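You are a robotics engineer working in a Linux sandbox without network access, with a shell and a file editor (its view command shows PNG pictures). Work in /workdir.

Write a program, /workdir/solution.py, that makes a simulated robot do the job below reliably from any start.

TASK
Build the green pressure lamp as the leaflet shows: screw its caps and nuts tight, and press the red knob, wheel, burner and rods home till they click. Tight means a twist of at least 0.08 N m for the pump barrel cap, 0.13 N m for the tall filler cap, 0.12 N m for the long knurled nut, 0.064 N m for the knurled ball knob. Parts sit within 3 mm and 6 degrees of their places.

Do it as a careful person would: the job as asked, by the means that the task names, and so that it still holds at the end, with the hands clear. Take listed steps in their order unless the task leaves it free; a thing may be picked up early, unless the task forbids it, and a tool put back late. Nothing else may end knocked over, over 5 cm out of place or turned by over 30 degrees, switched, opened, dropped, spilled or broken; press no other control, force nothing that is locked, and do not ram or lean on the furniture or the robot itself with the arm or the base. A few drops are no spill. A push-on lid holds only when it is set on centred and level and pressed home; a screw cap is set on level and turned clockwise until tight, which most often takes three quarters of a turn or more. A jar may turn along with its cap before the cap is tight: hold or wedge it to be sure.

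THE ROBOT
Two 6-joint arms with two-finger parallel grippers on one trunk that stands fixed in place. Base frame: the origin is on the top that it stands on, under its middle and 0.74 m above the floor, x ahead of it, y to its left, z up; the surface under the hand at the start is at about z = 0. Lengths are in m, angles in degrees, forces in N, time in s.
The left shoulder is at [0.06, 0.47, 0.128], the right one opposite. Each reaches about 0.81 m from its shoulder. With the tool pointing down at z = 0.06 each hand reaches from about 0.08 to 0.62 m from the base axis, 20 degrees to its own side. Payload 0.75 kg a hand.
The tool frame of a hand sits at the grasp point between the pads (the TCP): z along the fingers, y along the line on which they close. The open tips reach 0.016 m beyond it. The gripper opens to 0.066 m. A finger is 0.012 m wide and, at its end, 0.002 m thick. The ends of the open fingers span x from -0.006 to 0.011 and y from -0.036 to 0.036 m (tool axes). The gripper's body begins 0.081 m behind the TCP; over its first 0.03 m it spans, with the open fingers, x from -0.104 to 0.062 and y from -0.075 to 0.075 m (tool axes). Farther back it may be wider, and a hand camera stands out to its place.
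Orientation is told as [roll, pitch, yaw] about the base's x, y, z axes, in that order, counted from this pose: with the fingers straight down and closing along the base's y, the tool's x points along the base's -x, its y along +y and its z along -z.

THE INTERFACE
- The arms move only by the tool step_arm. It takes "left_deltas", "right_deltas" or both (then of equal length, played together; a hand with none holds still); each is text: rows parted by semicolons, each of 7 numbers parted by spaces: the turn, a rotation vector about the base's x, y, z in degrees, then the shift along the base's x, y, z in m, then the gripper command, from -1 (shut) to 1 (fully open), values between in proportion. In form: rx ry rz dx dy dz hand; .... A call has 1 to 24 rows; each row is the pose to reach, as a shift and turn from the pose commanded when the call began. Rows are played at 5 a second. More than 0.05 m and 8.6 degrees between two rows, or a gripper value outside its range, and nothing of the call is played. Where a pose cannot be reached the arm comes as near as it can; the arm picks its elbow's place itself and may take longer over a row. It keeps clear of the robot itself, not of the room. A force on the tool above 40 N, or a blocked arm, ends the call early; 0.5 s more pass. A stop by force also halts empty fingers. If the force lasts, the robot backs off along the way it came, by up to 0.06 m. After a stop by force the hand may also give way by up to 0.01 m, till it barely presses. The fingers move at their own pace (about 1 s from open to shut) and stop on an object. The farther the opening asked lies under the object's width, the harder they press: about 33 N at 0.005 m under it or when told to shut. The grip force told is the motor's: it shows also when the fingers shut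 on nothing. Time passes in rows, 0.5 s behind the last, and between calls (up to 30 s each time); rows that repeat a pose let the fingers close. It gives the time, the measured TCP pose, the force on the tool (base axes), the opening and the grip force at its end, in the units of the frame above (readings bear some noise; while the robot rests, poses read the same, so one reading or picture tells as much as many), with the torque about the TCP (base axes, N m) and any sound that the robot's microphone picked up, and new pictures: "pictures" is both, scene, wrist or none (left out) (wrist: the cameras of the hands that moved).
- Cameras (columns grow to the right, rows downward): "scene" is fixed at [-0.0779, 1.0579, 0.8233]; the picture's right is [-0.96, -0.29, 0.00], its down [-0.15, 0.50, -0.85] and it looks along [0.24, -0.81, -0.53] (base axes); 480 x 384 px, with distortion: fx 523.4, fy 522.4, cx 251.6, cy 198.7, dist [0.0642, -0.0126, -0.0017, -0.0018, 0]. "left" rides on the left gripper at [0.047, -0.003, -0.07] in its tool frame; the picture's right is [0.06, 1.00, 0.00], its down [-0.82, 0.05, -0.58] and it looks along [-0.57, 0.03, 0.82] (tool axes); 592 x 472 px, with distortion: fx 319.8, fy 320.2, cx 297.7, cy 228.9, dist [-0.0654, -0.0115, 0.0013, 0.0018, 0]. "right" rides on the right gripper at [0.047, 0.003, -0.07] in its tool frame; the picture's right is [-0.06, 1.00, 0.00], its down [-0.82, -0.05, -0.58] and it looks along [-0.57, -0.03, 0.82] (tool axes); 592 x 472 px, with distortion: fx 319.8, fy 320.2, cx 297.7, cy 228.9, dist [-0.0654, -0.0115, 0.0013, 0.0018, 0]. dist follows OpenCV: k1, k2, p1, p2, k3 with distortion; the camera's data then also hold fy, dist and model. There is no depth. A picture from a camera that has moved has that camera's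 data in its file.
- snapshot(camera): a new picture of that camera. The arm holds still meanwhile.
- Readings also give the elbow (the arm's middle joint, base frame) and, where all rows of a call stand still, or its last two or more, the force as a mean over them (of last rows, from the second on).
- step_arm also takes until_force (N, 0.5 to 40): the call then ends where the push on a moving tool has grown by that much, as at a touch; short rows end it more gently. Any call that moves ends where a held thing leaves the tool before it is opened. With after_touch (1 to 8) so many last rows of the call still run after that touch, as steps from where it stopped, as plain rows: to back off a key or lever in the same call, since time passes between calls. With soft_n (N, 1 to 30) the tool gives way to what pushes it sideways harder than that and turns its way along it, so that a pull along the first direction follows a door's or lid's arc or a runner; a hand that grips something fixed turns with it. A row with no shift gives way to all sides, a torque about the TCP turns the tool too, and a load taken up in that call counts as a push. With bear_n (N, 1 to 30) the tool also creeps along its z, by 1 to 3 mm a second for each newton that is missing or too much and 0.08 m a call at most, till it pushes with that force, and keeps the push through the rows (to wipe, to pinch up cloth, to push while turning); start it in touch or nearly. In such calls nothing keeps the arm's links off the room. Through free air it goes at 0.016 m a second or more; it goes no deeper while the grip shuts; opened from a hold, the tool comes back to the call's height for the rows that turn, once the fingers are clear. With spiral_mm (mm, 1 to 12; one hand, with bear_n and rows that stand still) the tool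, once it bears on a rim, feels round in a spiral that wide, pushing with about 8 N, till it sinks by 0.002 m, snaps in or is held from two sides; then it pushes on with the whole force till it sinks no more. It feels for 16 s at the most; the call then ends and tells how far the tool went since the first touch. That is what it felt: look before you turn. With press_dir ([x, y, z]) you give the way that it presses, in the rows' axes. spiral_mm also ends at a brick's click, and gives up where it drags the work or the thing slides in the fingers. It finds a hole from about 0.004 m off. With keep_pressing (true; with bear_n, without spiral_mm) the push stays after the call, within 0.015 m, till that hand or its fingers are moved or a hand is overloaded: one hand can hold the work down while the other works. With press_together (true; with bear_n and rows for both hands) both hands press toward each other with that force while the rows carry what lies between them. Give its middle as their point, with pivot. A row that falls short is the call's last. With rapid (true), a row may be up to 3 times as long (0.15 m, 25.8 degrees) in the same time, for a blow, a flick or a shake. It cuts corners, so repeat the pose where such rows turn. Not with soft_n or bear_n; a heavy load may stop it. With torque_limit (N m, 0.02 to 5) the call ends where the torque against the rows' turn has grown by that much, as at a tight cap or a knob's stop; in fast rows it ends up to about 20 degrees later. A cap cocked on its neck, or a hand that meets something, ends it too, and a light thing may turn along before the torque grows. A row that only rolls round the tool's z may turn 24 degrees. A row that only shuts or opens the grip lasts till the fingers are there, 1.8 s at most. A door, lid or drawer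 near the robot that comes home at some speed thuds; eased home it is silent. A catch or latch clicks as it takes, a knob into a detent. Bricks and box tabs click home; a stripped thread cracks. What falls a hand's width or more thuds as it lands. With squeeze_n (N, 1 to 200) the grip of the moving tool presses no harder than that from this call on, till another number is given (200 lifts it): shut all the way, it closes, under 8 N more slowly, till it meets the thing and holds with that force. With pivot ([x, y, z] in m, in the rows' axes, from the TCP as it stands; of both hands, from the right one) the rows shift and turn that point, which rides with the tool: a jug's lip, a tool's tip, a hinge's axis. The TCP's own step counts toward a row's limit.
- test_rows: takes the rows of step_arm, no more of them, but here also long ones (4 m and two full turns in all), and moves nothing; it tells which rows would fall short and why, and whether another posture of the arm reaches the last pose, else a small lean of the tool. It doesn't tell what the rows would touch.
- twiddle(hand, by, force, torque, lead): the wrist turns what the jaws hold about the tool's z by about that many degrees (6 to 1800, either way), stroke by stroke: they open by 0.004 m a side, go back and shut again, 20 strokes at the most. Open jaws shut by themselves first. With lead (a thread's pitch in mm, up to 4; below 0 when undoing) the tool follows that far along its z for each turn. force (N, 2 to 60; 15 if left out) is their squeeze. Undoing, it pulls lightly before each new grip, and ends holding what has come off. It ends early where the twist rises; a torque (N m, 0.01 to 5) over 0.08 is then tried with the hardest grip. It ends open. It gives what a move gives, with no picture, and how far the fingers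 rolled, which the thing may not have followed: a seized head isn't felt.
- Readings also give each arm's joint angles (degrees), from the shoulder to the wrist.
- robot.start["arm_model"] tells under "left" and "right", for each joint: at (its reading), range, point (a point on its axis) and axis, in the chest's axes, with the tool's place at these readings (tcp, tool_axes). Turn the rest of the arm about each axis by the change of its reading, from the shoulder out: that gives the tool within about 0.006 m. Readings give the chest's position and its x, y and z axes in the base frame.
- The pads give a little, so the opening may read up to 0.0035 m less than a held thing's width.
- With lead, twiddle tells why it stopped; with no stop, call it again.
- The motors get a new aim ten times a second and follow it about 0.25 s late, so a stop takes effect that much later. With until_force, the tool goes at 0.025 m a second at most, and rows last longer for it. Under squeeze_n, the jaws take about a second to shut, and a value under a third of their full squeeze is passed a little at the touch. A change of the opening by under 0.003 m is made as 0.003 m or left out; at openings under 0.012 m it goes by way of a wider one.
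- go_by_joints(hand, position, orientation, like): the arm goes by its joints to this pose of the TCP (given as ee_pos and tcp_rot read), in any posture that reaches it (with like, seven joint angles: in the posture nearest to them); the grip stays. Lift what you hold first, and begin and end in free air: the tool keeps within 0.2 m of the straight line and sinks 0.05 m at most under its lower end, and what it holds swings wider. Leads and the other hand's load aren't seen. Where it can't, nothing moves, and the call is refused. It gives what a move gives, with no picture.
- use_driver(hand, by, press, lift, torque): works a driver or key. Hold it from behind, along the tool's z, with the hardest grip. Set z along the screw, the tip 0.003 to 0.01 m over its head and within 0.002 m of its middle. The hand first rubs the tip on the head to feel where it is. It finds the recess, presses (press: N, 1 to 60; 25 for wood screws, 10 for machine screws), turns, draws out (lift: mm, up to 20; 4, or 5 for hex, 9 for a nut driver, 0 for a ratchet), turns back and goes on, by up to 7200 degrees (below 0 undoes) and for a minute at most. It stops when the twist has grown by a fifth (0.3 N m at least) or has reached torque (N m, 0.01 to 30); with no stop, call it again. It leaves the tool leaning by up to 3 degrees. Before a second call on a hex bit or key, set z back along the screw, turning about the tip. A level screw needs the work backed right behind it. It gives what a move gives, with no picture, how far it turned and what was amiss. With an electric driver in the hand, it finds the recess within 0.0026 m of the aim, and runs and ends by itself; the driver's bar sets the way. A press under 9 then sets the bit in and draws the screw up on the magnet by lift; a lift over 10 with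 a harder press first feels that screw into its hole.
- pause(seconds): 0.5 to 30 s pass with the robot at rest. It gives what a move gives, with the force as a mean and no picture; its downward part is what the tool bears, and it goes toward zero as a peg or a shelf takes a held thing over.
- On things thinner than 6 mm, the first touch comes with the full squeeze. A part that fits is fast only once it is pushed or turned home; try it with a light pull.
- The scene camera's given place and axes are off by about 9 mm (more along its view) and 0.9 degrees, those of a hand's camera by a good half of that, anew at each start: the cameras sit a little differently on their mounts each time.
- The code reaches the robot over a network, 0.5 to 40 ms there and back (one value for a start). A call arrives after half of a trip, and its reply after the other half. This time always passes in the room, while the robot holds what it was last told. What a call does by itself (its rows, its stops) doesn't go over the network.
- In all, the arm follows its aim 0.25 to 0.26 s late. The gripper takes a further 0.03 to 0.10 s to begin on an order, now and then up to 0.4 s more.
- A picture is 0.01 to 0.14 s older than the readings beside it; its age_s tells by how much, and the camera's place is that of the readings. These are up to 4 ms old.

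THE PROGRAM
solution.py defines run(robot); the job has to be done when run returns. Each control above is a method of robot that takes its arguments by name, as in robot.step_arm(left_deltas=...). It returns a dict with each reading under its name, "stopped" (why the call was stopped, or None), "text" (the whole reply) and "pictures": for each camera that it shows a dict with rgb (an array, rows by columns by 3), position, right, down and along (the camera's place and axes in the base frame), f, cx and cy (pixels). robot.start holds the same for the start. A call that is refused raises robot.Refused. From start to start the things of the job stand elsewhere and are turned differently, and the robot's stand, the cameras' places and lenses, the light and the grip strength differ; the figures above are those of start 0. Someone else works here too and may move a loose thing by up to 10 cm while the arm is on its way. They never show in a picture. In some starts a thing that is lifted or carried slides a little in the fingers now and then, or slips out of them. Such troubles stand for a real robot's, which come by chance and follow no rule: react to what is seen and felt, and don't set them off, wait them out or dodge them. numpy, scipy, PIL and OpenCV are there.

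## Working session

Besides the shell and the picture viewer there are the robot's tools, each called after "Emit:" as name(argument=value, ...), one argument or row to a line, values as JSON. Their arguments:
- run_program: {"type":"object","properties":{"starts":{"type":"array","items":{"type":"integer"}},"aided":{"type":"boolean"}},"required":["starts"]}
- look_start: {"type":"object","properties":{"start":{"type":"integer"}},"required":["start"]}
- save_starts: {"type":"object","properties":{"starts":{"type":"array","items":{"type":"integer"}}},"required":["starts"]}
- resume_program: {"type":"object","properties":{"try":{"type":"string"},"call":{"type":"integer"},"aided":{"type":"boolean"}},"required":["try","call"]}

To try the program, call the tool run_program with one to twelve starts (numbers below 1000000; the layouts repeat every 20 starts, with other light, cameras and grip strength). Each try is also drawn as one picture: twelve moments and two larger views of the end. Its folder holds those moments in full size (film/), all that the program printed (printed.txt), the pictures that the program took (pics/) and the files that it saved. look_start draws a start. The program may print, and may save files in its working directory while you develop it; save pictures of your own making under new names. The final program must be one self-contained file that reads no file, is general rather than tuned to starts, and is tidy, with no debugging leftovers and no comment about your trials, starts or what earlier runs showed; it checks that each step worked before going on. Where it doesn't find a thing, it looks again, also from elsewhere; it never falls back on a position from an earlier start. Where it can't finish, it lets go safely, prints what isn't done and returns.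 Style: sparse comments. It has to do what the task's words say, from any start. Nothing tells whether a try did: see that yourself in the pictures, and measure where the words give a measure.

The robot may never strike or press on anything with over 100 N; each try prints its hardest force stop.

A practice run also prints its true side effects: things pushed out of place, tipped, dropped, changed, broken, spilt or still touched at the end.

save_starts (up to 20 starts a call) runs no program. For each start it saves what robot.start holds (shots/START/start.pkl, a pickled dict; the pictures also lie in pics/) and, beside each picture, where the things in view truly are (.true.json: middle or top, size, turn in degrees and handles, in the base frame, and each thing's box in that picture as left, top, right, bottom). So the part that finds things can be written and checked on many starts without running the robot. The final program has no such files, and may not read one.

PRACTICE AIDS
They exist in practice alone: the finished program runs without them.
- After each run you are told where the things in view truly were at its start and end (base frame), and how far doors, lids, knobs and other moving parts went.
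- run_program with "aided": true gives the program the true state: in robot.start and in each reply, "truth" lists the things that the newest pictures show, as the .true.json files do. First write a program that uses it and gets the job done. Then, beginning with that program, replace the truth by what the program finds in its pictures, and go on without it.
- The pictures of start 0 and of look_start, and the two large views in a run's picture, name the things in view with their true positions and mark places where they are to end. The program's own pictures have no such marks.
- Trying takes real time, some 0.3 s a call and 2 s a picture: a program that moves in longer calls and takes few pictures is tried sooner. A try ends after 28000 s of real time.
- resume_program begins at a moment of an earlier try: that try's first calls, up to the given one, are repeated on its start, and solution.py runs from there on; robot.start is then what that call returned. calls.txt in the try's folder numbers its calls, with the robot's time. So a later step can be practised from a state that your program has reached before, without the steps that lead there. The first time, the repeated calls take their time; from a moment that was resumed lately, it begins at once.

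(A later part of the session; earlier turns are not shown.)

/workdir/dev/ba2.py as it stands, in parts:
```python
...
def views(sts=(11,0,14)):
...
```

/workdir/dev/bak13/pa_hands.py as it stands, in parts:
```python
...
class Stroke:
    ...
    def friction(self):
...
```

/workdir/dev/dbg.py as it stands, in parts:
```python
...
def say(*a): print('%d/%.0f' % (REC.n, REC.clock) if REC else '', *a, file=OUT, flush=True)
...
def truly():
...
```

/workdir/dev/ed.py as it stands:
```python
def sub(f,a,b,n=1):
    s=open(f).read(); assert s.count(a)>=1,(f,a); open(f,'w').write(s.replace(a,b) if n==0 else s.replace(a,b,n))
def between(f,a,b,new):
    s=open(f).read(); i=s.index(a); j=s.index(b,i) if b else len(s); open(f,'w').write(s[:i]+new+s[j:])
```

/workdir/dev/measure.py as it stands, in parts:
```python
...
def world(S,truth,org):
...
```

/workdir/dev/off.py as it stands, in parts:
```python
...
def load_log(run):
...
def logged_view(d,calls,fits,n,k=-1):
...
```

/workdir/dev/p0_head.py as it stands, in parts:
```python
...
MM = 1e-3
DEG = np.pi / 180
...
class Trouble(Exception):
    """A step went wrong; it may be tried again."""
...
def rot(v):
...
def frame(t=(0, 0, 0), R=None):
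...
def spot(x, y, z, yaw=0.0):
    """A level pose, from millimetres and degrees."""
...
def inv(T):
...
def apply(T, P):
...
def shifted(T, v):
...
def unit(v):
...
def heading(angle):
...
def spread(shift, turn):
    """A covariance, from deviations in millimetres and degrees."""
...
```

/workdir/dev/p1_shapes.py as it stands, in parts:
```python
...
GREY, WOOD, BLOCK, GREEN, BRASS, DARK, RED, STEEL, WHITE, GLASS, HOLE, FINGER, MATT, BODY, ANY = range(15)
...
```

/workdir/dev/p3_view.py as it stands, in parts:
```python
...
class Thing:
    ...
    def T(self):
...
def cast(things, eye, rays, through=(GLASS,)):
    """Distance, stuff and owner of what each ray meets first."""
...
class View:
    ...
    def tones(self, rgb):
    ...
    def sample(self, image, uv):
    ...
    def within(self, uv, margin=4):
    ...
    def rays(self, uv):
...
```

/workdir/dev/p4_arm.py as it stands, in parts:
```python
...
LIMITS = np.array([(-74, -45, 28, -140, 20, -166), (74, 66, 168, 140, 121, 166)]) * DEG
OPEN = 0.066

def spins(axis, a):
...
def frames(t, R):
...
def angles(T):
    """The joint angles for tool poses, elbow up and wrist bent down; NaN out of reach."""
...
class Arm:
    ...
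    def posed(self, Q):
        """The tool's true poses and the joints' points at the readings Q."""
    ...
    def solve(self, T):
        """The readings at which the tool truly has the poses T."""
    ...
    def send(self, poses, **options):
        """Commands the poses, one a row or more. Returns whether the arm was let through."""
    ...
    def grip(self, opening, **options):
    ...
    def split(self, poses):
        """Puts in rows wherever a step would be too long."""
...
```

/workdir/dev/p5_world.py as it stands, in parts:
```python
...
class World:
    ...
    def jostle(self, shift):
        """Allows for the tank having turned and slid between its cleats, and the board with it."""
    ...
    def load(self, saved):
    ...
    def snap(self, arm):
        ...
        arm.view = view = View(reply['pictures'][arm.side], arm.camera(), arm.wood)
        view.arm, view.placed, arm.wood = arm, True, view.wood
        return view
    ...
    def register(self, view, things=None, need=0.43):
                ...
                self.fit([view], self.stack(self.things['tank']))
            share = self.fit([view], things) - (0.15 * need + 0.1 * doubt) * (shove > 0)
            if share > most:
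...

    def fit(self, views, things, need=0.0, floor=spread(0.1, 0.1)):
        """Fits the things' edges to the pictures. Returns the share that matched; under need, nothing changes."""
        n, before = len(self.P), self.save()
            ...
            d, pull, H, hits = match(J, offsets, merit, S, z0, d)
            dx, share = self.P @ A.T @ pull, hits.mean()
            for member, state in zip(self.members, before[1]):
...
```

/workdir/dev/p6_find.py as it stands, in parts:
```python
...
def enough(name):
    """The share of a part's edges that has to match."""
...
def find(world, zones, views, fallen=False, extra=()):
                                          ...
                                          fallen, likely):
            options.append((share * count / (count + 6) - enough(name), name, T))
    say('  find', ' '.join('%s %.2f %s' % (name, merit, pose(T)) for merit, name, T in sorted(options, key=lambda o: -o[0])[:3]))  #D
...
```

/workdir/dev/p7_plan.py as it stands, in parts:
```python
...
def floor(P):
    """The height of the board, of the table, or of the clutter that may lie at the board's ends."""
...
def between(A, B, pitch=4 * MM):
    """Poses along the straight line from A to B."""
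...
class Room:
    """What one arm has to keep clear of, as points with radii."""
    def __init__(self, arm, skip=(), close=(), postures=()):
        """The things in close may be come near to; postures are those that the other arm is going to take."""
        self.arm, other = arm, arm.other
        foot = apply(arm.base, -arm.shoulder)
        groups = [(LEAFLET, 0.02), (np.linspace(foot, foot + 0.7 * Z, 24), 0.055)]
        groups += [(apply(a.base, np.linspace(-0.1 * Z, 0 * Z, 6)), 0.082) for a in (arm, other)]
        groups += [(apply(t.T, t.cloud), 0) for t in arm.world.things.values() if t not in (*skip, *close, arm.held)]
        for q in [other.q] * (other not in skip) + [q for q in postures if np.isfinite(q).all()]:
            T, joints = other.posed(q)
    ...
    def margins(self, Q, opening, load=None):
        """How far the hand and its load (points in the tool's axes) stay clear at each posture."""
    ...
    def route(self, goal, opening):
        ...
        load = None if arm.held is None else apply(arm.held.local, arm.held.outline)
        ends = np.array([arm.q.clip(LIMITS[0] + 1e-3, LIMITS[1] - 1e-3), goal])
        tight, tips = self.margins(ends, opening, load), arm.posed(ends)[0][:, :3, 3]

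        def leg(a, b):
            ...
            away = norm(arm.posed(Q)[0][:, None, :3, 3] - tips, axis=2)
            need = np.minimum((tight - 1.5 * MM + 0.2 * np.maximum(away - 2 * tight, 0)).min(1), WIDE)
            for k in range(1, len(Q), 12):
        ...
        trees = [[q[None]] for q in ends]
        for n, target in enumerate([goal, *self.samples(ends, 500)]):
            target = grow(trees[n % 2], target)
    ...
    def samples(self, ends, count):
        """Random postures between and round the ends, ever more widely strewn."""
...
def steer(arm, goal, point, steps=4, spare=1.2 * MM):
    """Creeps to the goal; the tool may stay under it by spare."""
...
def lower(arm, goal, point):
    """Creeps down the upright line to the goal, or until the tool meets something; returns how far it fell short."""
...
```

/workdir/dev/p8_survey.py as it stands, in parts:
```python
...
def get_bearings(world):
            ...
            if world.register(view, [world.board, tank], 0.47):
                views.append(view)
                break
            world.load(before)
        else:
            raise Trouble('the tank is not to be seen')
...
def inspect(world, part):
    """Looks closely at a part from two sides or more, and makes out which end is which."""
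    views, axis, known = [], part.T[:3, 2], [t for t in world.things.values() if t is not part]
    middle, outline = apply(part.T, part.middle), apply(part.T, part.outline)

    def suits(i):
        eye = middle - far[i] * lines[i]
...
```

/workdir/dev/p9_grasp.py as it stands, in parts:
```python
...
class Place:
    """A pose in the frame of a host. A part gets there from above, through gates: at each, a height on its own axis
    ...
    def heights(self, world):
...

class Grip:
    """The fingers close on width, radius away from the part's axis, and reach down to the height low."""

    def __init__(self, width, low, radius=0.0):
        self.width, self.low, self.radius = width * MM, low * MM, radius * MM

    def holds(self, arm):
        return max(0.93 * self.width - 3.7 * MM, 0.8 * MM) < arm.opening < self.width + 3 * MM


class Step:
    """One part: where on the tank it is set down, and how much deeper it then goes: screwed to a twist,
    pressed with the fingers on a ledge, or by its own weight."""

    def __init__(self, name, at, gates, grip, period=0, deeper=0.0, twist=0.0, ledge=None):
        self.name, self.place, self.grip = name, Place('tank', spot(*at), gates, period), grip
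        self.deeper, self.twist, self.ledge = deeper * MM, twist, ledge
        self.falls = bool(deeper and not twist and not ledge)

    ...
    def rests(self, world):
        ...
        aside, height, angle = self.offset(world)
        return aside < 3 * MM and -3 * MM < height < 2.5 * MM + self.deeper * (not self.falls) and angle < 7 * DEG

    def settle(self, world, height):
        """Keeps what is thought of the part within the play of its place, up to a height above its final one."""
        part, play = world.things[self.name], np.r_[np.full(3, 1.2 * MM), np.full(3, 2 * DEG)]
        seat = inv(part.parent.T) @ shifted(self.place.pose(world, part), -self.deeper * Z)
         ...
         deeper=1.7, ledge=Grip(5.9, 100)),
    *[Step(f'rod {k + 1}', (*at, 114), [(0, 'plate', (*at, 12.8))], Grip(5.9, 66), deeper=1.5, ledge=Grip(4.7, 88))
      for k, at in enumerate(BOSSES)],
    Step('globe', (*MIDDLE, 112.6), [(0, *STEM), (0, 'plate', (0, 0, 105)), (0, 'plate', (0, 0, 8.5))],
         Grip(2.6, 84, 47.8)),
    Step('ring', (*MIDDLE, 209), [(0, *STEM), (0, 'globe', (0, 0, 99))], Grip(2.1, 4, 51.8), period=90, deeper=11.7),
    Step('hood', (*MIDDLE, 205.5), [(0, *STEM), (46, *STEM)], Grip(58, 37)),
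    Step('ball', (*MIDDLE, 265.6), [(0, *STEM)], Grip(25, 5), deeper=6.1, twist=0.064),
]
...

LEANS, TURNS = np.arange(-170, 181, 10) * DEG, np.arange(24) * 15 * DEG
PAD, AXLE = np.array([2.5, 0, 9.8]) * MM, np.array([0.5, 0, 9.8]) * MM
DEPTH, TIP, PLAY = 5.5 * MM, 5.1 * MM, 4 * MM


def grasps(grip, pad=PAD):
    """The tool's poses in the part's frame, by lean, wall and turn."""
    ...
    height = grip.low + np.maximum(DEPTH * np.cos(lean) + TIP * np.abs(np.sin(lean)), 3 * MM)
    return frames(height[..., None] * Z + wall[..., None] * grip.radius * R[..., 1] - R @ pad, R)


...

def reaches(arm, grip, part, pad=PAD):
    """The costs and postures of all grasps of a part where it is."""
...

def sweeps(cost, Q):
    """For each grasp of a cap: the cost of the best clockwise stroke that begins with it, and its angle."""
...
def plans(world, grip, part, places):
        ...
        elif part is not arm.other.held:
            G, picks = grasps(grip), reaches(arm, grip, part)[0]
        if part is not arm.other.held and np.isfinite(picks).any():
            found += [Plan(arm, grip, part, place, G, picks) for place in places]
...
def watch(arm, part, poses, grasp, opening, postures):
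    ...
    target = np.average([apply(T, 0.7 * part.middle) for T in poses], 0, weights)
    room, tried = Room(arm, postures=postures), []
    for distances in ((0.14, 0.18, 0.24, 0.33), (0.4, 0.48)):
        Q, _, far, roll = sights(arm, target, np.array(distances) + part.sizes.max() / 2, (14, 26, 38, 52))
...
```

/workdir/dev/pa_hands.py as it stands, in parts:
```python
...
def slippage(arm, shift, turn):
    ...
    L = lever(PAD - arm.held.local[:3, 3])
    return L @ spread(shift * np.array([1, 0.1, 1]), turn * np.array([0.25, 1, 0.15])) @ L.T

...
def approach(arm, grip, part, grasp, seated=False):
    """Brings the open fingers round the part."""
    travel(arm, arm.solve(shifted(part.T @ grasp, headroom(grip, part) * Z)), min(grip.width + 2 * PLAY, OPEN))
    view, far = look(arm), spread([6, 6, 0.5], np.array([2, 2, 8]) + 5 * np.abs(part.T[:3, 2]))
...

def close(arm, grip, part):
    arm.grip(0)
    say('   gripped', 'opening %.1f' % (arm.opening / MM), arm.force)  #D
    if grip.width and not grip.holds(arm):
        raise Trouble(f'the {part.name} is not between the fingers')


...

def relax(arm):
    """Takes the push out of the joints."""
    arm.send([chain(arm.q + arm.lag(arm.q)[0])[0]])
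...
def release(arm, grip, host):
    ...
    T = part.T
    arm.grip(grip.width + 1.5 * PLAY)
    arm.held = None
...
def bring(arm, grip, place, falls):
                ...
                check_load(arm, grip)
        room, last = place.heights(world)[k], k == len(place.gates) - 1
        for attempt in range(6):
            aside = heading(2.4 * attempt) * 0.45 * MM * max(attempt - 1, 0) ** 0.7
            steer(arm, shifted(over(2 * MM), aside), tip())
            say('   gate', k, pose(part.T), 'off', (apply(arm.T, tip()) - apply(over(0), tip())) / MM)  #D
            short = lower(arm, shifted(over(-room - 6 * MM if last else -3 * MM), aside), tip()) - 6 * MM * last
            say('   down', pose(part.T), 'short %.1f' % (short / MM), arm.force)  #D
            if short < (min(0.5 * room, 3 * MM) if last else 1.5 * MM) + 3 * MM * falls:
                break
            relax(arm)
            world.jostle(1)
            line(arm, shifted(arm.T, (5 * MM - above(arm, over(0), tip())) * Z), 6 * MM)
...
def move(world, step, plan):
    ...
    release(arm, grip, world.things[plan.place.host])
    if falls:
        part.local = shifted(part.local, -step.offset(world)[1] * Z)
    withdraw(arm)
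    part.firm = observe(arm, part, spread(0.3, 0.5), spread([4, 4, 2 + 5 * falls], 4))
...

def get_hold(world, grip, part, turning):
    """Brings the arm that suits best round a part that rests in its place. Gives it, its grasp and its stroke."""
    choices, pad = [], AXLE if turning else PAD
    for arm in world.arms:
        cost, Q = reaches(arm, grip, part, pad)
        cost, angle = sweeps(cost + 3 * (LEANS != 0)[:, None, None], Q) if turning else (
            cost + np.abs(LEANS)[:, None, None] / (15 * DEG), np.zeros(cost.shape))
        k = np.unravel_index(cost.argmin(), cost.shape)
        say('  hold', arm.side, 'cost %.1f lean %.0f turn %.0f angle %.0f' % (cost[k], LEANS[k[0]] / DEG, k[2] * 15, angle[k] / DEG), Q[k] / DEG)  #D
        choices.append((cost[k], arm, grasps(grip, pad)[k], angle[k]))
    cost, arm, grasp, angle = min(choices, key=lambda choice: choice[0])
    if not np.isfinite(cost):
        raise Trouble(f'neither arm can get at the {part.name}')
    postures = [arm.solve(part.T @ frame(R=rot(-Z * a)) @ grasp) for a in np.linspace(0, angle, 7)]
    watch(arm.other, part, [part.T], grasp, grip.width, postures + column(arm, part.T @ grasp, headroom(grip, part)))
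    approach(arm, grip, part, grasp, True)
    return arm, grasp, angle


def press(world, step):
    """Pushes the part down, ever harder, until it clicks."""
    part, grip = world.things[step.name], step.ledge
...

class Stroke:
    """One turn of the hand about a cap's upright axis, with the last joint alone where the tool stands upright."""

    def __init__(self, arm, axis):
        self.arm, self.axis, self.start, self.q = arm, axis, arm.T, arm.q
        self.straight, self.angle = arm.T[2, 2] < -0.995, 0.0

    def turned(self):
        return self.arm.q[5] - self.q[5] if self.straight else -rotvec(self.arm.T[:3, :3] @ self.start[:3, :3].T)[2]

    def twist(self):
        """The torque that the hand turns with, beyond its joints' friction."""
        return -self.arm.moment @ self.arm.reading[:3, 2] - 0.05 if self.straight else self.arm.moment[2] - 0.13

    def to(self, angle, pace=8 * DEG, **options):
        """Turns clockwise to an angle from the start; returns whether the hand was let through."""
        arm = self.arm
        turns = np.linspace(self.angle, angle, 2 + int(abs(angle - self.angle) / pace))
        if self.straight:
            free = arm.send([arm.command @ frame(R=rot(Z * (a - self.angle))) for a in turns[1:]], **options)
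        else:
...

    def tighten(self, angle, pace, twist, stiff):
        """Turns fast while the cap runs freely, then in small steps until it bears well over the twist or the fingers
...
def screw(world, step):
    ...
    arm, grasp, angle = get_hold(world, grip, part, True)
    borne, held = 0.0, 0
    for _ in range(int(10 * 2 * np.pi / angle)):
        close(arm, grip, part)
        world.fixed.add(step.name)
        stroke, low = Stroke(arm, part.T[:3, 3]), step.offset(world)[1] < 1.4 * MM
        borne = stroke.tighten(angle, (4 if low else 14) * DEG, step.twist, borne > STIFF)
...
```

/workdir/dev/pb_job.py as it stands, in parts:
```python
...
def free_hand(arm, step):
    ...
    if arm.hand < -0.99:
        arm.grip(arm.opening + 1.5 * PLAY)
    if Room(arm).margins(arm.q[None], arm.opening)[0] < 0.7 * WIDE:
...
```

```bash
cd /workdir/dev; cat > /tmp/v.py <<'E'
from off import *
for run,a,b in (('015_start42',2083,2094),('015_start54',1976,1992)):
    d,calls,fits=load_log(run)
    for n in range(a,b):
        k,arg,r=calls[n]
        if k=='snapshot': print(n,'snap',[l for l in r['text'].split('\n') if 'heard' in l]);continue
        side='left' if 'left_deltas' in arg else 'right'
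        rows=np.array([[float(x) for x in s.split()] for s in arg[side+'_deltas'].split(';')])
        print(n,side,'%.1f'%r['clock'],len(rows),'last',rows[-1,:3].round(1),(rows[-1,3:6]*1000).round(1),'g%.2f'%rows[-1,6],'| pos',(np.array(r[side+'_ee_pos'])*1000).round(1),np.array(r[side+'_tcp_rot']),'F',r[side+'_force'],'M',r[side+'_moment'],'op',r[side+'_opening'],[l for l in r['text'].split('\n') if 'heard' in l], np.array(r[side+'_joint angles'])[[0,1,3,4,5,6]])
E
OMP_NUM_THREADS=1 PYTHONPATH=$PYTHONPATH:. python /tmp/v.py
```

```text
2083 right 2251.2 16 last [-2.6 -2.3 72.9] [12.8 -3.5 -4.5] g-0.06 | pos [364.1 -30.5 287.8] [  1.5 -49.1  97.6] F [-7.1, -5.6, -3.4] M [0.03, -0.17, -0.1] op 0.0311 [] [ 41.4  16.   70.5  43.5  69.  -64. ]
2084 right 2252.0 1 last [-0.2 -0.   0.7] [-1.7 -1.   1.3] g-0.06 | pos [362.9 -31.  287.9] [  2.1 -49.   97.7] F [-6.0, -4.5, -2.3] M [0.04, -0.15, -0.16] op 0.0311 [] [ 41.4  16.2  70.   43.6  69.9 -64. ]
2085 right 2252.7 1 last [ 1.6 -2.  -1.1] [-8.  -3.6 11.3] g-0.06 | pos [361.5 -31.  287.6] [  0.9 -49.3  98.1] F [7.9, 7.1, 4.1] M [-0.07, 0.14, 0.12] op 0.0311 [] [ 41.6  15.2  71.8  43.6  68.2 -64.5]
2086 right 2253.4 1 last [ 0.6 -0.7 -0.8] [ 0.7 -0.9  1.3] g-0.06 | pos [361.6 -32.  288.1] [ -0.4 -49.8  98.2] F [8.1, 6.4, 3.5] M [-0.09, 0.15, 0.1] op 0.0311 [] [ 41.8  14.2  73.3  43.5  66.4 -64.8]
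2087 right 2254.4 1 last [0. 0. 0.] [0. 0. 0.] g-1.00 | pos [362.3 -32.1 288. ] [ -0.3 -49.9  97.6] F [9.0, 8.6, 3.5] M [-0.14, 0.36, 0.17] op 0.0229 [] [ 41.7  14.2  73.5  43.6  66.1 -64.6]
2088 right 2259.3 18 last [  1.6   3.8 -63.1] [ -3.3  11.4 -15. ] g-1.00 | pos [352.3 -26.6 288.4] [  1.5 -50.3  34. ] F [-4.5, -10.4, -0.5] M [0.09, -0.18, 0.14] op 0.0229 [] [ 64.6   6.1  84.7 -30.3  46.8  42.2]
2089 right 2261.3 5 last [  0.2   0.2 -10.9] [-0.8  1.3 -0.3] g-1.00 | pos [351.2 -24.9 287.9] [  1.7 -50.6  22.6] F [-4.9, -10.2, -0.4] M [-0.03, 0.0, 0.17] op 0.0229 [] [ 68.3   9.7  80.1 -39.8  56.1  57.4]
2090 right 2262.0 1 last [1.1 0.3 0.2] [ 0.4 -3.   4. ] g-1.00 | pos [351.3 -24.9 287.9] [  1.8 -50.4  22.8] F [-4.8, -5.1, 4.4] M [-0.26, -0.23, -0.22] op 0.0229 [] [ 68.2   9.7  80.1 -39.5  56.   57. ]
2091 right 2263.0 1 last [0. 0. 0.] [0. 0. 0.] g-0.06 | pos [352.3 -24.1 288.4] [  3.3 -50.5  21.3] F [0.9, 1.7, 2.0] M [-0.17, 0.0, -0.13] op 0.0307 ['heard: pop'] [ 68.    9.7  80.1 -39.2  55.4  57.6]
2092 snap []
2093 snap []
1976 snap []
1977 right 2043.9 18 last [ -3.5  -1.6 103.8] [13.7 -6.2 -8.3] g-0.06 | pos [353.2 -83.3 301.7] [ -5.5 -39.5 116.3] F [-7.6, -5.3, -5.8] M [0.06, -0.13, -0.1] op 0.0313 [] [ 38.6  13.7  66.7  36.9  84.4 -74.4]
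1978 right 2045.4 5 last [-1.1  1.1  0.9] [  0.9  -0.1 -10.4] g-0.06 | pos [355.5 -83.8 295.2] [ -4.6 -39.4 116.5] F [-3.2, -2.2, -1.6] M [0.14, -0.06, -0.1] op 0.0313 [] [ 38.2  14.7  66.5  37.3  85.1 -75.4]
1979 right 2046.4 2 last [-0.6  0.6  0.9] [-4.2  2.7 -4. ] g-0.06 | pos [352.5 -81.6 288.6] [ -3.1 -39.1 116.7] F [-6.7, -4.7, -4.5] M [0.17, -0.13, -0.09] op 0.0313 [] [ 38.7  15.4  66.5  37.3  85.8 -75.6]
1980 right 2047.1 1 last [-1.1 -0.4 -1.1] [ 2.9 -2.4  0.5] g-0.06 | pos [354.5 -83.1 288.3] [ -2.5 -38.2 115.3] F [-6.3, -6.2, -4.2] M [0.17, -0.03, -0.08] op 0.0313 [] [ 38.7  15.6  66.   36.3  86.1 -74.3]
1981 right 2048.2 1 last [0. 0. 0.] [0. 0. 0.] g-1.00 | pos [354.7 -83.3 288.1] [ -2.3 -37.9 114.9] F [-6.7, -5.5, -0.8] M [0.17, 0.06, -0.05] op 0.0228 [] [ 38.8  15.6  65.9  36.   86.2 -73.9]
1982 right 2049.5 18 last [  3.1  -0.2 -63. ] [-7.7  3.8 13.7] g-1.00 | pos [353.2 -84.4 288.3] [ -2.4 -38.  110.4] F [-5.5, -3.7, -1.5] M [0.11, -0.18, -0.19] op 0.0228 [] [ 39.2  13.1  69.4  35.   82.4 -70.5]
1983 right 2050.2 1 last [ 0.3 -0.6 -1.7] [-2.6 -0.8  5.4] g-1.00 | pos [354.  -83.5 288.1] [ -2.  -37.9 109.3] F [6.7, 3.2, 6.2] M [-0.15, 0.23, 0.15] op 0.0228 [] [ 39.3  13.2  69.3  34.7  82.1 -69.5]
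1984 right 2051.1 1 last [ 0.4 -0.3 -2.1] [-0.2 -0.4  0.8] g-1.00 | pos [353.8 -83.8 288.1] [ -2.1 -38.4 107.4] F [6.5, 5.4, 6.0] M [-0.21, 0.29, 0.17] op 0.0228 [] [ 39.4  12.1  71.   34.7  80.2 -68.3]
1985 right 2051.8 1 last [-0.1 -0.4 -1.6] [-0.1 -0.2  0.6] g-1.00 | pos [353.6 -83.6 288.2] [ -2.2 -38.  105.7] F [6.9, 3.6, 5.4] M [-0.05, 0.47, 0.16] op 0.0228 [] [ 39.8  11.5  71.8  33.8  79.  -66.5]
1986 right 2052.6 1 last [ 0.2 -0.2 -1.3] [-0.1 -0.4  0.4] g-1.00 | pos [353.7 -83.9 288.2] [ -2.4 -38.2 104.2] F [6.9, 2.6, 4.1] M [-0.2, 0.53, 0.18] op 0.0228 [] [ 40.   10.6  73.   33.4  77.4 -65.3]
1987 right 2053.3 1 last [ 0.  -0.1 -1.2] [-0.3 -0.2  0.4] g-1.00 | pos [353.4 -84.  288.3] [ -2.8 -38.2 103.3] F [7.9, 5.4, 5.6] M [-0.31, 0.52, 0.14] op 0.0228 [] [ 40.2   9.9  73.9  32.9  76.3 -64.4]
1988 right 2057.4 18 last [  3.2   1.6 -62.5] [-4.9  7.9  4.2] g-1.00 | pos [342.5 -79.2 291.9] [ -2.7 -39.1  40.4] F [-2.9, -7.5, -7.6] M [0.48, 0.2, 0.08] op 0.0228 [] [ 60.3   1.   85.2 -17.7  58.5  25.3]
1989 right 2060.8 10 last [  1.1   0.6 -28.7] [-1.2  3.3 -0.2] g-1.00 | pos [342.3 -75.5 301.2] [ -2.3 -40.5  12. ] F [-3.2, -9.7, -6.3] M [0.16, -0.01, 0.12] op 0.0228 ['heard: pop'] [ 67.7   9.5  73.1 -35.1  76.7  58.4]
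1990 right 2061.5 1 last [-0.4 -1.1  0.8] [-2.3 -3.5 15.3] g-1.00 | pos [339.9 -76.5 309.6] [ -3.6 -41.1  13.2] F [-2.2, -5.8, -5.8] M [0.14, -0.02, 0.12] op 0.0228 [] [ 68.3   9.5  71.6 -35.8  78.3  57.4]
1991 right 2062.5 1 last [0. 0. 0.] [0. 0. 0.] g-0.06 | pos [339.9 -76.3 310.1] [ -3.7 -41.1  13.3] F [0.0, 0.7, -1.9] M [-0.08, 0.14, -0.17] op 0.0306 [] [ 68.3   9.5  71.6 -35.9  78.3  57.3]
```

```bash
cd /workdir/runs; for d in 015_start*; do s=${d#015_start}; for p in "pump cap" "filler cap" nut; do R=015 /tmp/seg $s "$p" | grep " turn True" | awk '$4>30' | sed 's/.*twist //' | awk -v n="$s $p" '{a[NR]=$1} END{if(NR>3){asort(a); printf "%s: q25 %.2f med %.2f q75 %.2f n%d | ", n, a[int(NR*.25)+1], a[int(NR/2)+1], a[int(NR*.75)], NR}}' 2>/dev/null || true; done; echo; done 2>&1 | head -14; R=015 /tmp/seg 41 "nut" | grep " turn \|stroke\|hold" | tail -24 | cut -c1-140
```

```text
40 pump cap: q25 -0.02 med 0.00 q75 0.04 n10 | 40 filler cap: q25 -0.02 med -0.01 q75 -0.01 n8 | 40 nut: q25 0.00 med 0.10 q75 0.13 n19 | 
41 pump cap: q25 -0.02 med 0.01 q75 0.10 n18 | 41 filler cap: q25 -0.02 med -0.01 q75 0.00 n8 | 41 nut: q25 -0.02 med -0.01 q75 0.08 n17 | 
42 pump cap: q25 -0.03 med 0.00 q75 0.03 n13 | 42 filler cap: q25 0.00 med 0.01 q75 0.04 n9 | 42 nut: q25 -0.01 med -0.00 q75 0.01 n10 | 
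43 pump cap: q25 -0.02 med 0.10 q75 0.11 n18 | 43 filler cap: q25 -0.02 med 0.01 q75 0.13 n17 | 43 nut: q25 -0.03 med 0.04 q75 0.13 n19 | 
44 pump cap: q25 -0.04 med -0.00 q75 0.02 n13 | 44 filler cap: q25 -0.04 med 0.00 q75 0.01 n8 | 44 nut: q25 -0.02 med -0.00 q75 0.09 n16 | 
45 pump cap: q25 -0.02 med -0.01 q75 0.00 n12 | 45 filler cap: q25 -0.03 med -0.01 q75 0.00 n10 | 45 nut: q25 -0.02 med 0.01 q75 0.14 n19 | 
46 pump cap: q25 -0.03 med 0.01 q75 0.09 n16 | 46 filler cap: q25 -0.02 med -0.01 q75 0.03 n12 | 46 nut: q25 -0.03 med -0.01 q75 0.01 n10 | 
48 pump cap: q25 -0.04 med -0.02 q75 0.00 n13 | 48 filler cap: q25 -0.03 med -0.01 q75 0.02 n13 | 
49 pump cap: q25 -0.02 med -0.00 q75 0.01 n11 | 49 filler cap: q25 -0.02 med 0.10 q75 0.17 n15 | 49 nut: q25 -0.02 med 0.04 q75 0.15 n22 | 
50 pump cap: q25 -0.02 med -0.00 q75 0.02 n12 | 50 filler cap: q25 -0.02 med 0.00 q75 0.02 n10 | 50 nut: q25 -0.02 med 0.01 q75 0.11 n23 | 
53 pump cap: q25 -0.01 med 0.01 q75 0.03 n10 | 53 filler cap: q25 -0.03 med 0.01 q75 0.15 n17 | 53 nut: q25 -0.03 med 0.01 q75 0.13 n12 | 
54 pump cap: q25 0.01 med 0.03 q75 0.03 n13 | 54 filler cap: q25 -0.04 med -0.02 q75 -0.02 n6 | 54 nut: q25 0.01 med 0.07 q75 0.11 n23 | 
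944/955    stroke False borne 0.00 (-26.7 0.4 117.9|1.3 1.2 -53.5) tank (-7.5 -0.3 12.3|-0.1 0.2 -7.3)
945/958      turn True 0.0 -0.6 [-32.22   2.04 146.72] [-1.1 -1.7 -2.3] twist -0.06 op 26.2 [(35.0, 0.145)]
950/965      turn True 180.0 179.6 [-33.36   3.31 146.1 ] [0.3 1.6 0.6] twist 0.03 op 19.2 [(-145.0, 0.145)]
954/966    stroke False borne 0.02 (-26.8 0.0 117.6|1.0 1.3 -53.5) tank (-7.1 0.1 12.3|-0.1 0.2 -7.3)
955/970      turn True 0.0 0.1 [-30.55   0.73 145.69] [ 0.1 -0.5 -0.5] twist -0.02 op 26.2 [(-134.0, 0.144)]
960/976      turn True 180.0 179.5 [-31.39   3.3  150.27] [ 1.   1.  -0.2] twist -0.02 op 18.4 [(40.0, 0.145)]
964/979    stroke False borne 0.00 (-26.8 -0.1 116.7|1.2 1.1 -53.4) tank (-6.8 0.1 12.3|-0.1 0.2 -7.4)
965/982      turn True 0.0 -0.1 [-30.2    1.07 149.65] [2.6 5.5 1.9] twist -0.04 op 26.6 [(45.0, 0.144)]
970/988      turn True 180.0 179.5 [-33.53   3.53 143.01] [-3.1 -6.7 -2.6] twist -0.01 op 19.8 [(-136.0, 0.144)]
974/990    stroke False borne 0.00 (-26.7 0.0 116.1|1.4 0.9 -53.5) tank (-7.2 -0.1 12.2|-0.1 0.1 -7.1)
975/993      turn True 0.0 0.0 [-31.55   2.17 143.29] [-1.6 -2.2 -1.7] twist -0.06 op 26.8 [(-136.0, 0.143)]
980/1000      turn True 64.0 63.6 [-34.9    1.32 146.33] [-0.6 -2.   0. ] twist -0.03 op 19.1 [(155.0, 0.143)]
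981/1004      turn True 128.0 127.5 [-35.34   2.77 146.63] [-1.  -2.   0.4] twist -0.03 op 19.1 [(91.0, 0.143)]
982/1008      turn True 180.0 179.2 [-34.31   4.   146.82] [ 3.1  5.9 -0.5] twist -0.02 op 19.2 [(39.0, 0.143)]
986/1009    stroke False borne 0.00 (-26.8 0.1 115.2|1.3 1.0 -53.6) tank (-7.4 -0.2 12.2|-0.1 0.1 -6.9)
987/1012      turn True 0.0 0.0 [-31.96   1.6  146.4 ] [ 0.5  0.7 -1. ] twist -0.10 op 26.2 [(38.0, 0.142)]
992/1020      turn False 42.7 42.7 [-31.82   2.94 145.64] [-3.1 -4.8 -0.4] twist -0.11 op 19.3 [(-6.0, 0.143)]
993/1021      turn True 44.2 43.1 [-31.59   2.9  145.44] [-0.8 -2.3 -0.3] twist 0.08 op 19.2 [(-7.0, 0.143)]
994/1022      turn True 45.7 44.2 [-31.59   2.92 145.45] [-1.7 -1.8  0. ] twist 0.15 op 19.2 [(-8.0, 0.143)]
995/1022      turn True 47.2 46.0 [-31.42   3.03 145.33] [ 2.2  4.1 -0.8] twist 0.16 op 19.2 [(-10.0, 0.143)]
996/1023      turn True 48.7 47.1 [-31.35   3.23 145.24] [ 2.2  3.2 -1.1] twist 0.14 op 19.2 [(-11.0, 0.143)]
997/1024      turn True 50.2 48.8 [-31.11   3.36 145.06] [ 2.   2.3 -0.1] twist 0.21 op 19.2 [(-12.0, 0.143)]
998/1025      turn True 51.7 50.3 [-30.7    3.68 144.86] [6.3 9.8 5.9] twist 0.23 op 19.2 [(-14.0, 0.142)]
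1002/1026    stroke True borne 0.22 (-26.9 0.5 115.0|1.2 0.5 -53.6) tank (-4.8 -1.2 12.2|-0.1 0.1 -10.9)
```

```bash
cd /workdir/dev; cat > /tmp/v.py <<'E'
from off import *
for run in ('015_start41','015_start48'):
    d,calls,fits=load_log(run);out={'left':[],'right':[]}
    ns=sorted(fits)
    for n in ns[::max(1,len(ns)//26)]:
        v=logged_view(d,calls,fits,n)
        uv=np.array([(a,b) for a in range(-280,281,14) for b in range(-210,211,14)],np.float32)
        dep,st,_=cast(v.scene,v.T[:3,3],v.rays(uv))
        k=(st==WOOD)&v.within(uv)
        if k.sum()>80:
            out[v.side].append(np.median(v.tones(v.sample(v.rgb,uv[None,k])[0])+v.wood,0))
    for s in out: print(run,s,len(out[s]),np.mean(out[s],0),np.std(out[s],0),np.ptp(out[s],axis=0))
E
OMP_NUM_THREADS=1 PYTHONPATH=$PYTHONPATH:. python /tmp/v.py
```

```text
015_start41 left 15 [ 4.82  0.2  -0.4 ] [0.09 0.01 0.03] [0.4  0.04 0.12]
015_start41 right 4 [ 4.9   0.22 -0.37] [0.05 0.01 0.02] [0.14 0.02 0.04]
015_start48 left 7 [ 4.83  0.2  -0.4 ] [0.05 0.01 0.02] [0.18 0.02 0.05]
015_start48 right 21 [ 4.8   0.23 -0.39] [0.1  0.01 0.03] [0.33 0.05 0.11]
```

```bash
cd /workdir/dev; cat > /tmp/e.py <<'E'
from ed import *
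# A: wood
sub('p5_world.py',"view.arm, view.placed, arm.wood = arm, True, view.wood","view.arm, view.placed = arm, True")
sub('p8_survey.py',"""                views.append(view)
                break
            world.load(before)""","""                views.append(view)
                arm.wood = view.wood
                break
            world.load(before)""")
# 2: register
sub('p5_world.py',"share = self.fit([view], things) - (0.15 * need + 0.1 * doubt) * (shove > 0)",
 "share = self.fit([view], things, few=40 * (shove > 0)) - (0.1 * need + 0.1 * doubt) * (shove > 0)")
sub('p5_world.py','''    def fit(self, views, things, need=0.0, floor=spread(0.1, 0.1)):
        """Fits the things' edges to the pictures. Returns the share that matched; under need, nothing changes."""''',
'''    def fit(self, views, things, need=0.0, floor=spread(0.1, 0.1), few=0):
        """Fits the things' edges to the pictures. Returns the share that matched, counting few more that did not;
        under need, nothing changes."""''')
sub('p5_world.py',"dx, share = self.P @ A.T @ pull, hits.mean()","dx, share = self.P @ A.T @ pull, hits.sum() / (len(hits) + few)")
sub('p6_find.py',"options.append((share * count / (count + 6) - enough(name), name, T))","options.append((share * count / (count + 6) - enough(name) + 0.015 * (T[2, 2] - 1) * fallen, name, T))")
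sub('p8_survey.py',"""    views, axis, known = [], part.T[:3, 2], [t for t in world.things.values() if t is not part]
""","""    views, axis, known = [], part.T[:3, 2], [t for t in world.things.values() if t is not part]
    points = apply(part.T, part.cloud)
    part.local = shifted(part.local, max((floor(points) - points[:, 2]).max(), 0) * Z)
""")
# B: route
sub('p7_plan.py',"""        ends = np.array([arm.q.clip(LIMITS[0] + 1e-3, LIMITS[1] - 1e-3), goal])
        tight, tips = self.margins(ends, opening, load), arm.posed(ends)[0][:, :3, 3]
""","""        ends = np.array([arm.q, goal]).clip(LIMITS[0] + 1e-3, LIMITS[1] - 1e-3)
        tight, tips = np.maximum(self.margins(ends, opening, load), -10 * MM), arm.posed(ends)[0][:, :3, 3]
        if not (np.abs(ends[1] - goal).max() < 3 * DEG and tight[1] > -1 * MM):
            raise Trouble(f'the {arm.side} arm has no room where it is to go')
""")
sub('p7_plan.py',"for n, target in enumerate([goal, *self.samples(ends, 500)]):","for n, target in enumerate([ends[1], *self.samples(ends, 500)]):")
sub('p7_plan.py',"(tight - 1.5 * MM + 0.2 * np.maximum(away - 2 * tight, 0))","(tight - 1.5 * MM + 0.25 * np.maximum(away - 2 * np.abs(tight), 0))")
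# lost parts keep their seats free
sub('p7_plan.py',"""        self.arm, other = arm, arm.other
""","""        self.arm, other, world = arm, arm.other, arm.world
""")
sub('p7_plan.py',"""        groups += [(apply(t.T, t.cloud), 0) for t in arm.world.things.values() if t not in (*skip, *close, arm.held)]
""","""        groups += [(apply(t.T, t.cloud), 0) for t in world.things.values() if t not in (*skip, *close, arm.held)]
        groups += [(apply(step.place.pose(world), world.kit[step.name].cloud), 0) for step in STEPS
                   if step.name in world.last_seen and step.name not in world.things]
""")
# 4: watcher
sub('p9_grasp.py',"""    room, tried = Room(arm, postures=postures), []
""","""    swept = [part.at(worker.posed(q)[0] @ inv(grasp)) for q in postures if np.isfinite(q).all()]
    room, tried = Room(arm, close=swept, postures=postures), []
""")
# C
sub('pa_hands.py',"turn * np.array([0.25, 1, 0.15])","turn * np.array([0.7, 1, 0.35])")
# 3: grips
between('p9_grasp.py',"class Grip:","    def holds",'''class Grip:
    """The fingers close on width, radius away from the part's axis, and reach down to the height low.
    They open by play to each side of span, the widest stretch of the part that they pass."""

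    def __init__(self, width, low, radius=0.0, span=0.0, play=4.0):
        self.width, self.low, self.radius = width * MM, low * MM, radius * MM
        self.wide, self.loose = (max(width, span) + play * np.array([2, 1.5])) * MM

''')
sub('p9_grasp.py',"DEPTH, TIP, PLAY = 5.5 * MM, 5.1 * MM, 4 * MM","DEPTH, TIP = 5.5 * MM, 5.1 * MM")
sub('p9_grasp.py',"grip.width + 2 * PLAY","grip.wide");sub('p9_grasp.py',"grip.width + 1.5 * PLAY","grip.loose")
sub('pa_hands.py',"min(grip.width + 2 * PLAY, OPEN)","min(grip.wide, OPEN)");sub('pa_hands.py',"grip.width + 1.5 * PLAY","grip.loose",0)
sub('pb_job.py',"arm.opening + 1.5 * PLAY","arm.opening + 6 * MM")
sub('p9_grasp.py',"""Grip(5.9, 66), deeper=1.5, ledge=Grip(4.7, 88))
      for k, at in enumerate(BOSSES)],""","""Grip(5.9, 66, span=10.4),
           deeper=1.5, ledge=Grip(4.7, 88, span=12), lean=8) for k, at in enumerate(BOSSES)],""")
sub('p9_grasp.py',"""deeper=0.0, twist=0.0, ledge=None):
        self.name, self.place, self.grip = name, Place('tank', spot(*at), gates, period), grip
        self.deeper, self.twist, self.ledge = deeper * MM, twist, ledge
""","""deeper=0.0, twist=0.0, ledge=None, lean=2, squeeze=HARD):
        self.name, self.place, self.grip = name, Place('tank', spot(*at), gates, period), grip
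        self.deeper, self.twist, self.ledge, self.lean, self.squeeze = deeper * MM, twist, ledge, lean * DEG, squeeze
""")
sub('p9_grasp.py','''    pressed with the fingers on a ledge, or by its own weight."""''','''    pressed with the fingers on a ledge, or by its own weight. Till then it may stand askew by lean."""''')
sub('p9_grasp.py',"and angle < 7 * DEG","and angle < self.lean + 5 * DEG")
sub('p9_grasp.py',"np.r_[np.full(3, 1.2 * MM), np.full(3, 2 * DEG)]","np.repeat([1.2 * MM, self.lean if height else 2 * DEG], 3)")
sub('p9_grasp.py',"deeper=6.1, twist=0.064)","deeper=6.1, twist=0.064, squeeze=6)")
sub('p4_arm.py',"OPEN = 0.066","OPEN, HARD = 0.066, 200")
E
PYTHONPATH=. python /tmp/e.py; grep -n "PLAY" p*.py; R=015 /tmp/seg 53 ring | grep -v "  fit\|creep" | cut -c1-190 | tail -22
```

```text
1539/1592   plan ring left to tank (0.0 0.0 209.0|0.0 0.0 0.0) cost 5.6 = 1.3 + 4.3 lean -40 turn 195>105 [ -56.   18.   73.  -25.   61. -132.] total 5.6
1539/1592   watch 50 best 0.79 own 0.08 far 0.17
1552/1609    at grasp (-0.5 0.5 1.6|-0.2 -0.0 -0.3)
1553/1610    gripped opening 2.2 [ 0.5 -2.   4.3]
1556/1612    observe ring True (110.6 330.6 58.4|1.6 0.1 1.3) local (-3.4 -52.5 15.6|165.2 21.3 59.8)
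1560/1624    observe ring True (-2.7 -3.4 302.6|-0.5 0.3 -110.3) local (-3.6 -52.4 16.1|165.0 21.1 60.3)
1565/1626    observe ring True (-5.6 -2.7 293.2|0.1 -0.2 -110.6) local (-3.7 -52.4 16.1|164.9 21.0 60.3)
1570/1629    observe ring True (-4.6 -3.1 289.1|-0.5 0.8 -111.0) local (-3.7 -52.4 16.2|164.9 20.9 60.2)
1574/1633    gate 0 (-4.1 -5.0 285.8|-0.3 1.6 -111.5) off [ 0.62 -1.69  2.32]
1579/1636    down (-3.9 -3.8 279.1|-0.5 3.0 -111.5) short -1.4 [-3.   3.8 -2.8]
1590/1646    observe ring True (-1.8 -1.6 232.4|-0.1 0.3 -110.3) local (-4.0 -52.3 16.3|164.7 20.8 60.2)
1598/1651    observe ring True (-3.6 -1.7 227.1|-0.3 0.1 -110.9) local (-4.1 -52.3 16.3|164.6 20.7 60.1)
1602/1654    gate 1 (-4.9 -2.4 224.6|0.2 0.2 -110.5) off [-1.09  0.18  0.17]
1613/1662    down (-4.4 -2.7 219.8|-0.4 -3.2 -110.0) short -1.3 [ 1.9 -5.5 10.1]
1615/1664    >> step_arm None heard: pop
1616/1665    >> step_arm None heard: snap
1618/1665    observe ring True (-3.3 -2.9 210.4|0.2 -0.1 -110.4) local (0.6 -1.6 198.3|0.3 -0.1 -89.8)
1618/1665 RESULT ring True 73s (0.6 -1.2 198.3|0.3 -0.1 -89.8) ['heard: pop', 'heard: snap']
1618/1665 CHECKPOINT ring
```

```bash
cd /workdir/dev; cat > /tmp/e.py <<'E'
from ed import *
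between('p9_grasp.py',"class Grip:","    def holds",'''class Grip:
    """The fingers close on width, radius away from the part's axis, and reach down to the height low.
    Open, they have to pass the width span; they let go with some ease."""

    def __init__(self, width, low, radius=0.0, span=0.0, ease=6.0):
        self.width, self.low, self.radius = width * MM, low * MM, radius * MM
        self.wide, self.loose = (max(width, span) + 8) * MM, (max(width, span) + ease) * MM

''')
sub('p9_grasp.py',"Grip(2.1, 4, 51.8), period=90, deeper=11.7)","Grip(2.1, 4, 51.8, ease=3.8),\n         period=90, deeper=11.7)")
sub('p9_grasp.py',"def grasps(grip, pad=PAD):","def grasps(grip):")
sub('p9_grasp.py',"- R @ pad, R)\n","""- R @ PAD, R)


def rolls(arm, grip, part):
    \"\"\"The tool's poses in a cap's frame, by tilt toward the shoulder and by turn about the tool's own axis.\"\"\"
    toward = apply(inv(part.T), arm.base[:3, 3])
    R = spins(unit(np.cross(Z, toward)), TILTS[:, None]) @ spins(Z, TURNS + np.arctan2(*toward[1::-1])) @ rot(Y * np.pi)
    return frames((grip.low + DEPTH) * Z - R @ AXLE, R)
""")
sub('p9_grasp.py',"LEANS, TURNS = np.arange(-170, 181, 10) * DEG, np.arange(24) * 15 * DEG","LEANS, TILTS, TURNS = np.arange(-170, 181, 10) * DEG, np.arange(0, 41, 4) * DEG, np.arange(24) * 15 * DEG")
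between('p9_grasp.py',"def reaches(","def sweeps",'''def reaches(arm, grip, part, G):
    """The costs and postures of the grasps G of a part where it is."""
    return rate(Room(arm, [arm.other], [part, arm.world.board]), part.T @ G, headroom(grip, part), grip.wide)


''')
sub('p9_grasp.py',"""            G, picks = grasps(grip), reaches(arm, grip, part)[0]
""","""            G = grasps(grip)
            picks = reaches(arm, grip, part, G)[0]
""")
between('pa_hands.py',"def get_hold(","def press(",'''def get_hold(world, grip, part, turning):
    """Brings the arm that suits best round a part that rests in its place. Gives it, its grasp and its stroke."""
    choices = []
    for arm in world.arms:
        G = rolls(arm, grip, part) if turning else grasps(grip)
        cost, Q = reaches(arm, grip, part, G)
        cost, angle = sweeps(cost + 50 * G[..., 2, 1] ** 2 + TILTS[:, None] / (20 * DEG), Q) if turning else (
            cost + np.abs(LEANS)[:, None, None] / (15 * DEG), np.zeros(cost.shape))
        k = np.unravel_index(cost.argmin(), cost.shape)
        say('  hold', arm.side, 'cost %.1f lean %.0f turn %.0f angle %.0f' % (cost[k], (TILTS if turning else LEANS)[k[0]] / DEG, k[-1] * 15, angle[k] / DEG), Q[k] / DEG)  #D
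        choices.append((cost[k], arm, G[k], angle[k]))
    cost, arm, grasp, angle = min(choices, key=lambda choice: choice[0])
    if not np.isfinite(cost):
        raise Trouble(f'neither arm can get at the {part.name}')
    postures = [arm.solve(part.T @ grasp @ frame(R=rot(Z * a))) for a in np.linspace(0, angle, 7)]
    watch(arm.other, part, [part.T], grasp, grip.width, postures + column(arm, part.T @ grasp, headroom(grip, part)))
    approach(arm, grip, part, grasp, True)
    return arm, grasp, angle


''')
sub('pa_hands.py',"""    close(arm, grip, part)
    lower(arm, shifted(part.T @ grasp, -8 * MM * Z), PAD)
""","""    close(arm, grip, part)
    if step.offset(world)[2] > 2.5 * DEG:
        part.local = inv(part.parent.T) @ step.place.pose(world, part)
        steer(arm, part.T @ grasp, PAD, 3, 3 * MM)
    lower(arm, shifted(part.T @ grasp, -8 * MM * Z), PAD)
""")
between('pa_hands.py',"class Stroke:","    def tighten",'''class Stroke:
    """One turn of a cap, made with the last joint alone."""

    def __init__(self, arm):
        self.arm, self.start, self.angle = arm, arm.q[5], 0.0

    def twist(self):
        """The torque that the hand turns with, beyond its joint's friction."""
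        return -self.arm.moment @ self.arm.reading[:3, 2] - 0.05

    def to(self, angle, pace=8 * DEG, **options):
        """Turns clockwise to an angle from the start; returns whether the hand was let through."""
        arm = self.arm
        turns = np.linspace(0, angle - self.angle, 2 + int(abs(angle - self.angle) / pace))
        free = arm.send([arm.command @ frame(R=rot(Z * a)) for a in turns[1:]], **options)
        self.angle = angle if free else arm.q[5] - self.start
        say('     turn', free, '%.1f %.1f' % (self.angle / DEG, (arm.q[5] - self.start) / DEG), apply(arm.T, AXLE) / MM, arm.force, 'twist %.2f lag %.2f op %.1f' % (self.twist(), (angles(arm.command) - arm.q)[5] / DEG, arm.opening / MM), truly())  #D
        return free

''')
sub('pa_hands.py',"Stroke(arm, part.T[:3, 3])","Stroke(arm)")
sub('pa_hands.py',"""def close(arm, grip, part):
    arm.grip(0)
""","""def close(arm, grip, part, squeeze=HARD):
    arm.grip(0, squeeze_n=squeeze)
""")
sub('pa_hands.py',"""    borne, held = 0.0, 0
    for _ in range(int(10 * 2 * np.pi / angle)):
        close(arm, grip, part)
""","""    borne, held, squeeze = 0.0, 0, step.squeeze
    for _ in range(int(10 * 2 * np.pi / angle)):
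        relax(arm)
        close(arm, grip, part, squeeze)
""")
# ring and seat
between('pa_hands.py',"        room, last = place.heights","            relax(arm)\n            world.jostle(1)",'''        room, last = place.heights(world)[k], k == len(place.gates) - 1
        depth, beyond = (room, -0.5 * MM if falls else 6 * MM) if last else (3 * MM, 0)
        for attempt in range(6):
            aside = heading(2.4 * attempt) * 0.45 * MM * max(attempt - 1, 0) ** 0.7
            steer(arm, shifted(over(2 * MM), aside), tip())
            say('   gate', k, pose(part.T), 'off', (apply(arm.T, tip()) - apply(over(0), tip())) / MM)  #D
            short = lower(arm, shifted(over(-depth - beyond), aside), tip()) - beyond
            say('   down', pose(part.T), 'short %.1f' % (short / MM), arm.force)  #D
            if short < min(0.5 * depth, 3 * MM) + 3 * MM * falls:
                break
''')
sub('pa_hands.py',"""    if falls:
        part.local = shifted(part.local, -step.offset(world)[1] * Z)
""","""    sunk = plan.place.pose(world)[2, 3] - part.T[2, 3]
    part.local = shifted(part.local, (sunk - step.deeper if falls else max(sunk, 0)) * Z)
""")
E
PYTHONPATH=. python /tmp/e.py; grep -n "Stroke\|close_" t_*.py | head; R=015 /tmp/seg 49 ball | grep -v "creep" | cut -c1-170 | head -40; grep SURVEY /workdir/runs/015_start49/out.txt; grep "  find" /workdir/runs/015_start49/out.txt | head -3
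```

```text
t_job.py:54:def close_(arm,grip,part): S['width']=max(grip.width,1e-4);arm.grip(0)
t_job.py:55:G.update(look=look_,observe=observe_,track=lambda *a:True,move=move_,press=press_,screw=screw_,inspect=inspect_,close=close_)
t_job.py:56:Arm.grip=grip_;Stroke.tighten=run_
1818/1808   plan ball right to tank (0.0 0.0 265.6|0.0 0.0 0.0) cost 2.2 = 0.9 + 1.4 lean 30 turn 165>90 [ 58.  10.  69.   4.  73. -10.] total 2.2
1818/1808   watch 60 best 2.72 own 0.20 far 0.15
1819/1811    >> step_arm None stops so far: 1, the hardest at 40 N
1820/1815    >> step_arm None stops so far: 1, the hardest at 40 N
1821/1815   fit r1821 22 0.50 [69] cam 0.6 
1821/1815   fit r1821 ['ball'] 0.53 [90] cam 0.2 ball 0.6
1821/1815   fit r1821 ['ball'] 0.54 [90] cam 0.2 ball 0.8
1821/1815   fit r1821 ['ball'] 0.56 [90] cam 0.2 ball 1.5
1822/1816    >> step_arm None stops so far: 1, the hardest at 40 N
1823/1816   fit r1823 22 0.54 [77] cam 0.2 
1823/1816   fit r1823 ['ball'] 0.52 [102] cam 0.0 
1823/1816   fit r1823 ['ball'] 0.53 [102] cam 0.0 
1823/1816   fit r1823 ['ball'] 0.53 [102] cam 0.0 
1824/1817    >> step_arm None stops so far: 1, the hardest at 40 N
1825/1818    >> step_arm None stops so far: 1, the hardest at 40 N
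1826/1819    >> step_arm None stops so far: 1, the hardest at 40 N
1827/1820    >> step_arm None stops so far: 1, the hardest at 40 N
1828/1820    >> step_arm None stops so far: 1, the hardest at 40 N
1829/1821    >> step_arm None stops so far: 1, the hardest at 40 N
1830/1822    >> step_arm None stops so far: 1, the hardest at 40 N
1831/1823    >> step_arm None stops so far: 1, the hardest at 40 N
1831/1823    at grasp (-0.3 0.0 1.8|0.1 -0.2 -0.0)
1832/1824    >> step_arm None stops so far: 1, the hardest at 40 N
1832/1824    gripped opening 25.2 [0.8 1.  5.4]
1833/1826    >> step_arm None stops so far: 1, the hardest at 40 N
1835/1826   fit l1834 21 0.52 [403] cam 0.4 
1835/1826   fit r1835 21 0.00 [10] cam 0.0 
1835/1826   fit r1835 20 0.00 [] cam 0.0 
1835/1826   fit r1835 21 0.00 [10] cam 0.0 
1835/1826   fit r1835 21 0.00 [10] cam 0.0 
1835/1826   fit r1835 21 0.00 [10] cam 0.0 
1835/1826   fit r1835 21 0.00 [10] cam 0.0 
1835/1826   fit r1835 21 0.00 [10] cam 0.0 
1835/1826   fit r1835 21 0.00 [10] cam 0.0 
1835/1826   fit l1834 ['finger', 'finger'] 0.00 [] cam 0.0 
1835/1826   fit l1834r1835 ['ball'] 0.53 [86] cam 0.0 ball 1.7
1835/1826   fit l1834r1835 ['ball'] 0.54 [86] cam 0.0 ball 2.1
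1835/1826   fit l1834r1835 ['ball'] 0.57 [89] cam 0.0 ball 1.7
1835/1826    observe ball True (-185.8 -154.2 36.0|-0.3 1.0 -0.3) local (8.4 -0.1 19.7|169.3 -22.1 -42.7)
1836/1831    >> step_arm None stops so far: 1, the hardest at 40 N
28/35 SURVEY collar:0 globe:1 hood:1 burner:2 pump cap:0 knob:1 strainer:0 wheel:0 filler cap:1 nut:1 ball:(-184.5 -156.2 0.9|-1.2 -1.6 -0.1)
28/35   find hood 0.35 (153.1 -338.2 11.6|0.1 0.2 0.0) hood 0.35 (153.1 -338.2 11.5|0.0 0.1 -0.0) hood 0.35 (153.2 -338.2 11.5|0.0 0.1 -0.0)
28/35   find 
1741/1733   find hood 0.29 (173.0 -206.4 12.0|-0.1 -0.1 0.0) hood -0.11 (172.9 -205.5 11.9|-2.1 -1.1 0.0) hood -0.25 (177.7 -221.5 64.9|169.8 0.5 -9.0)
```

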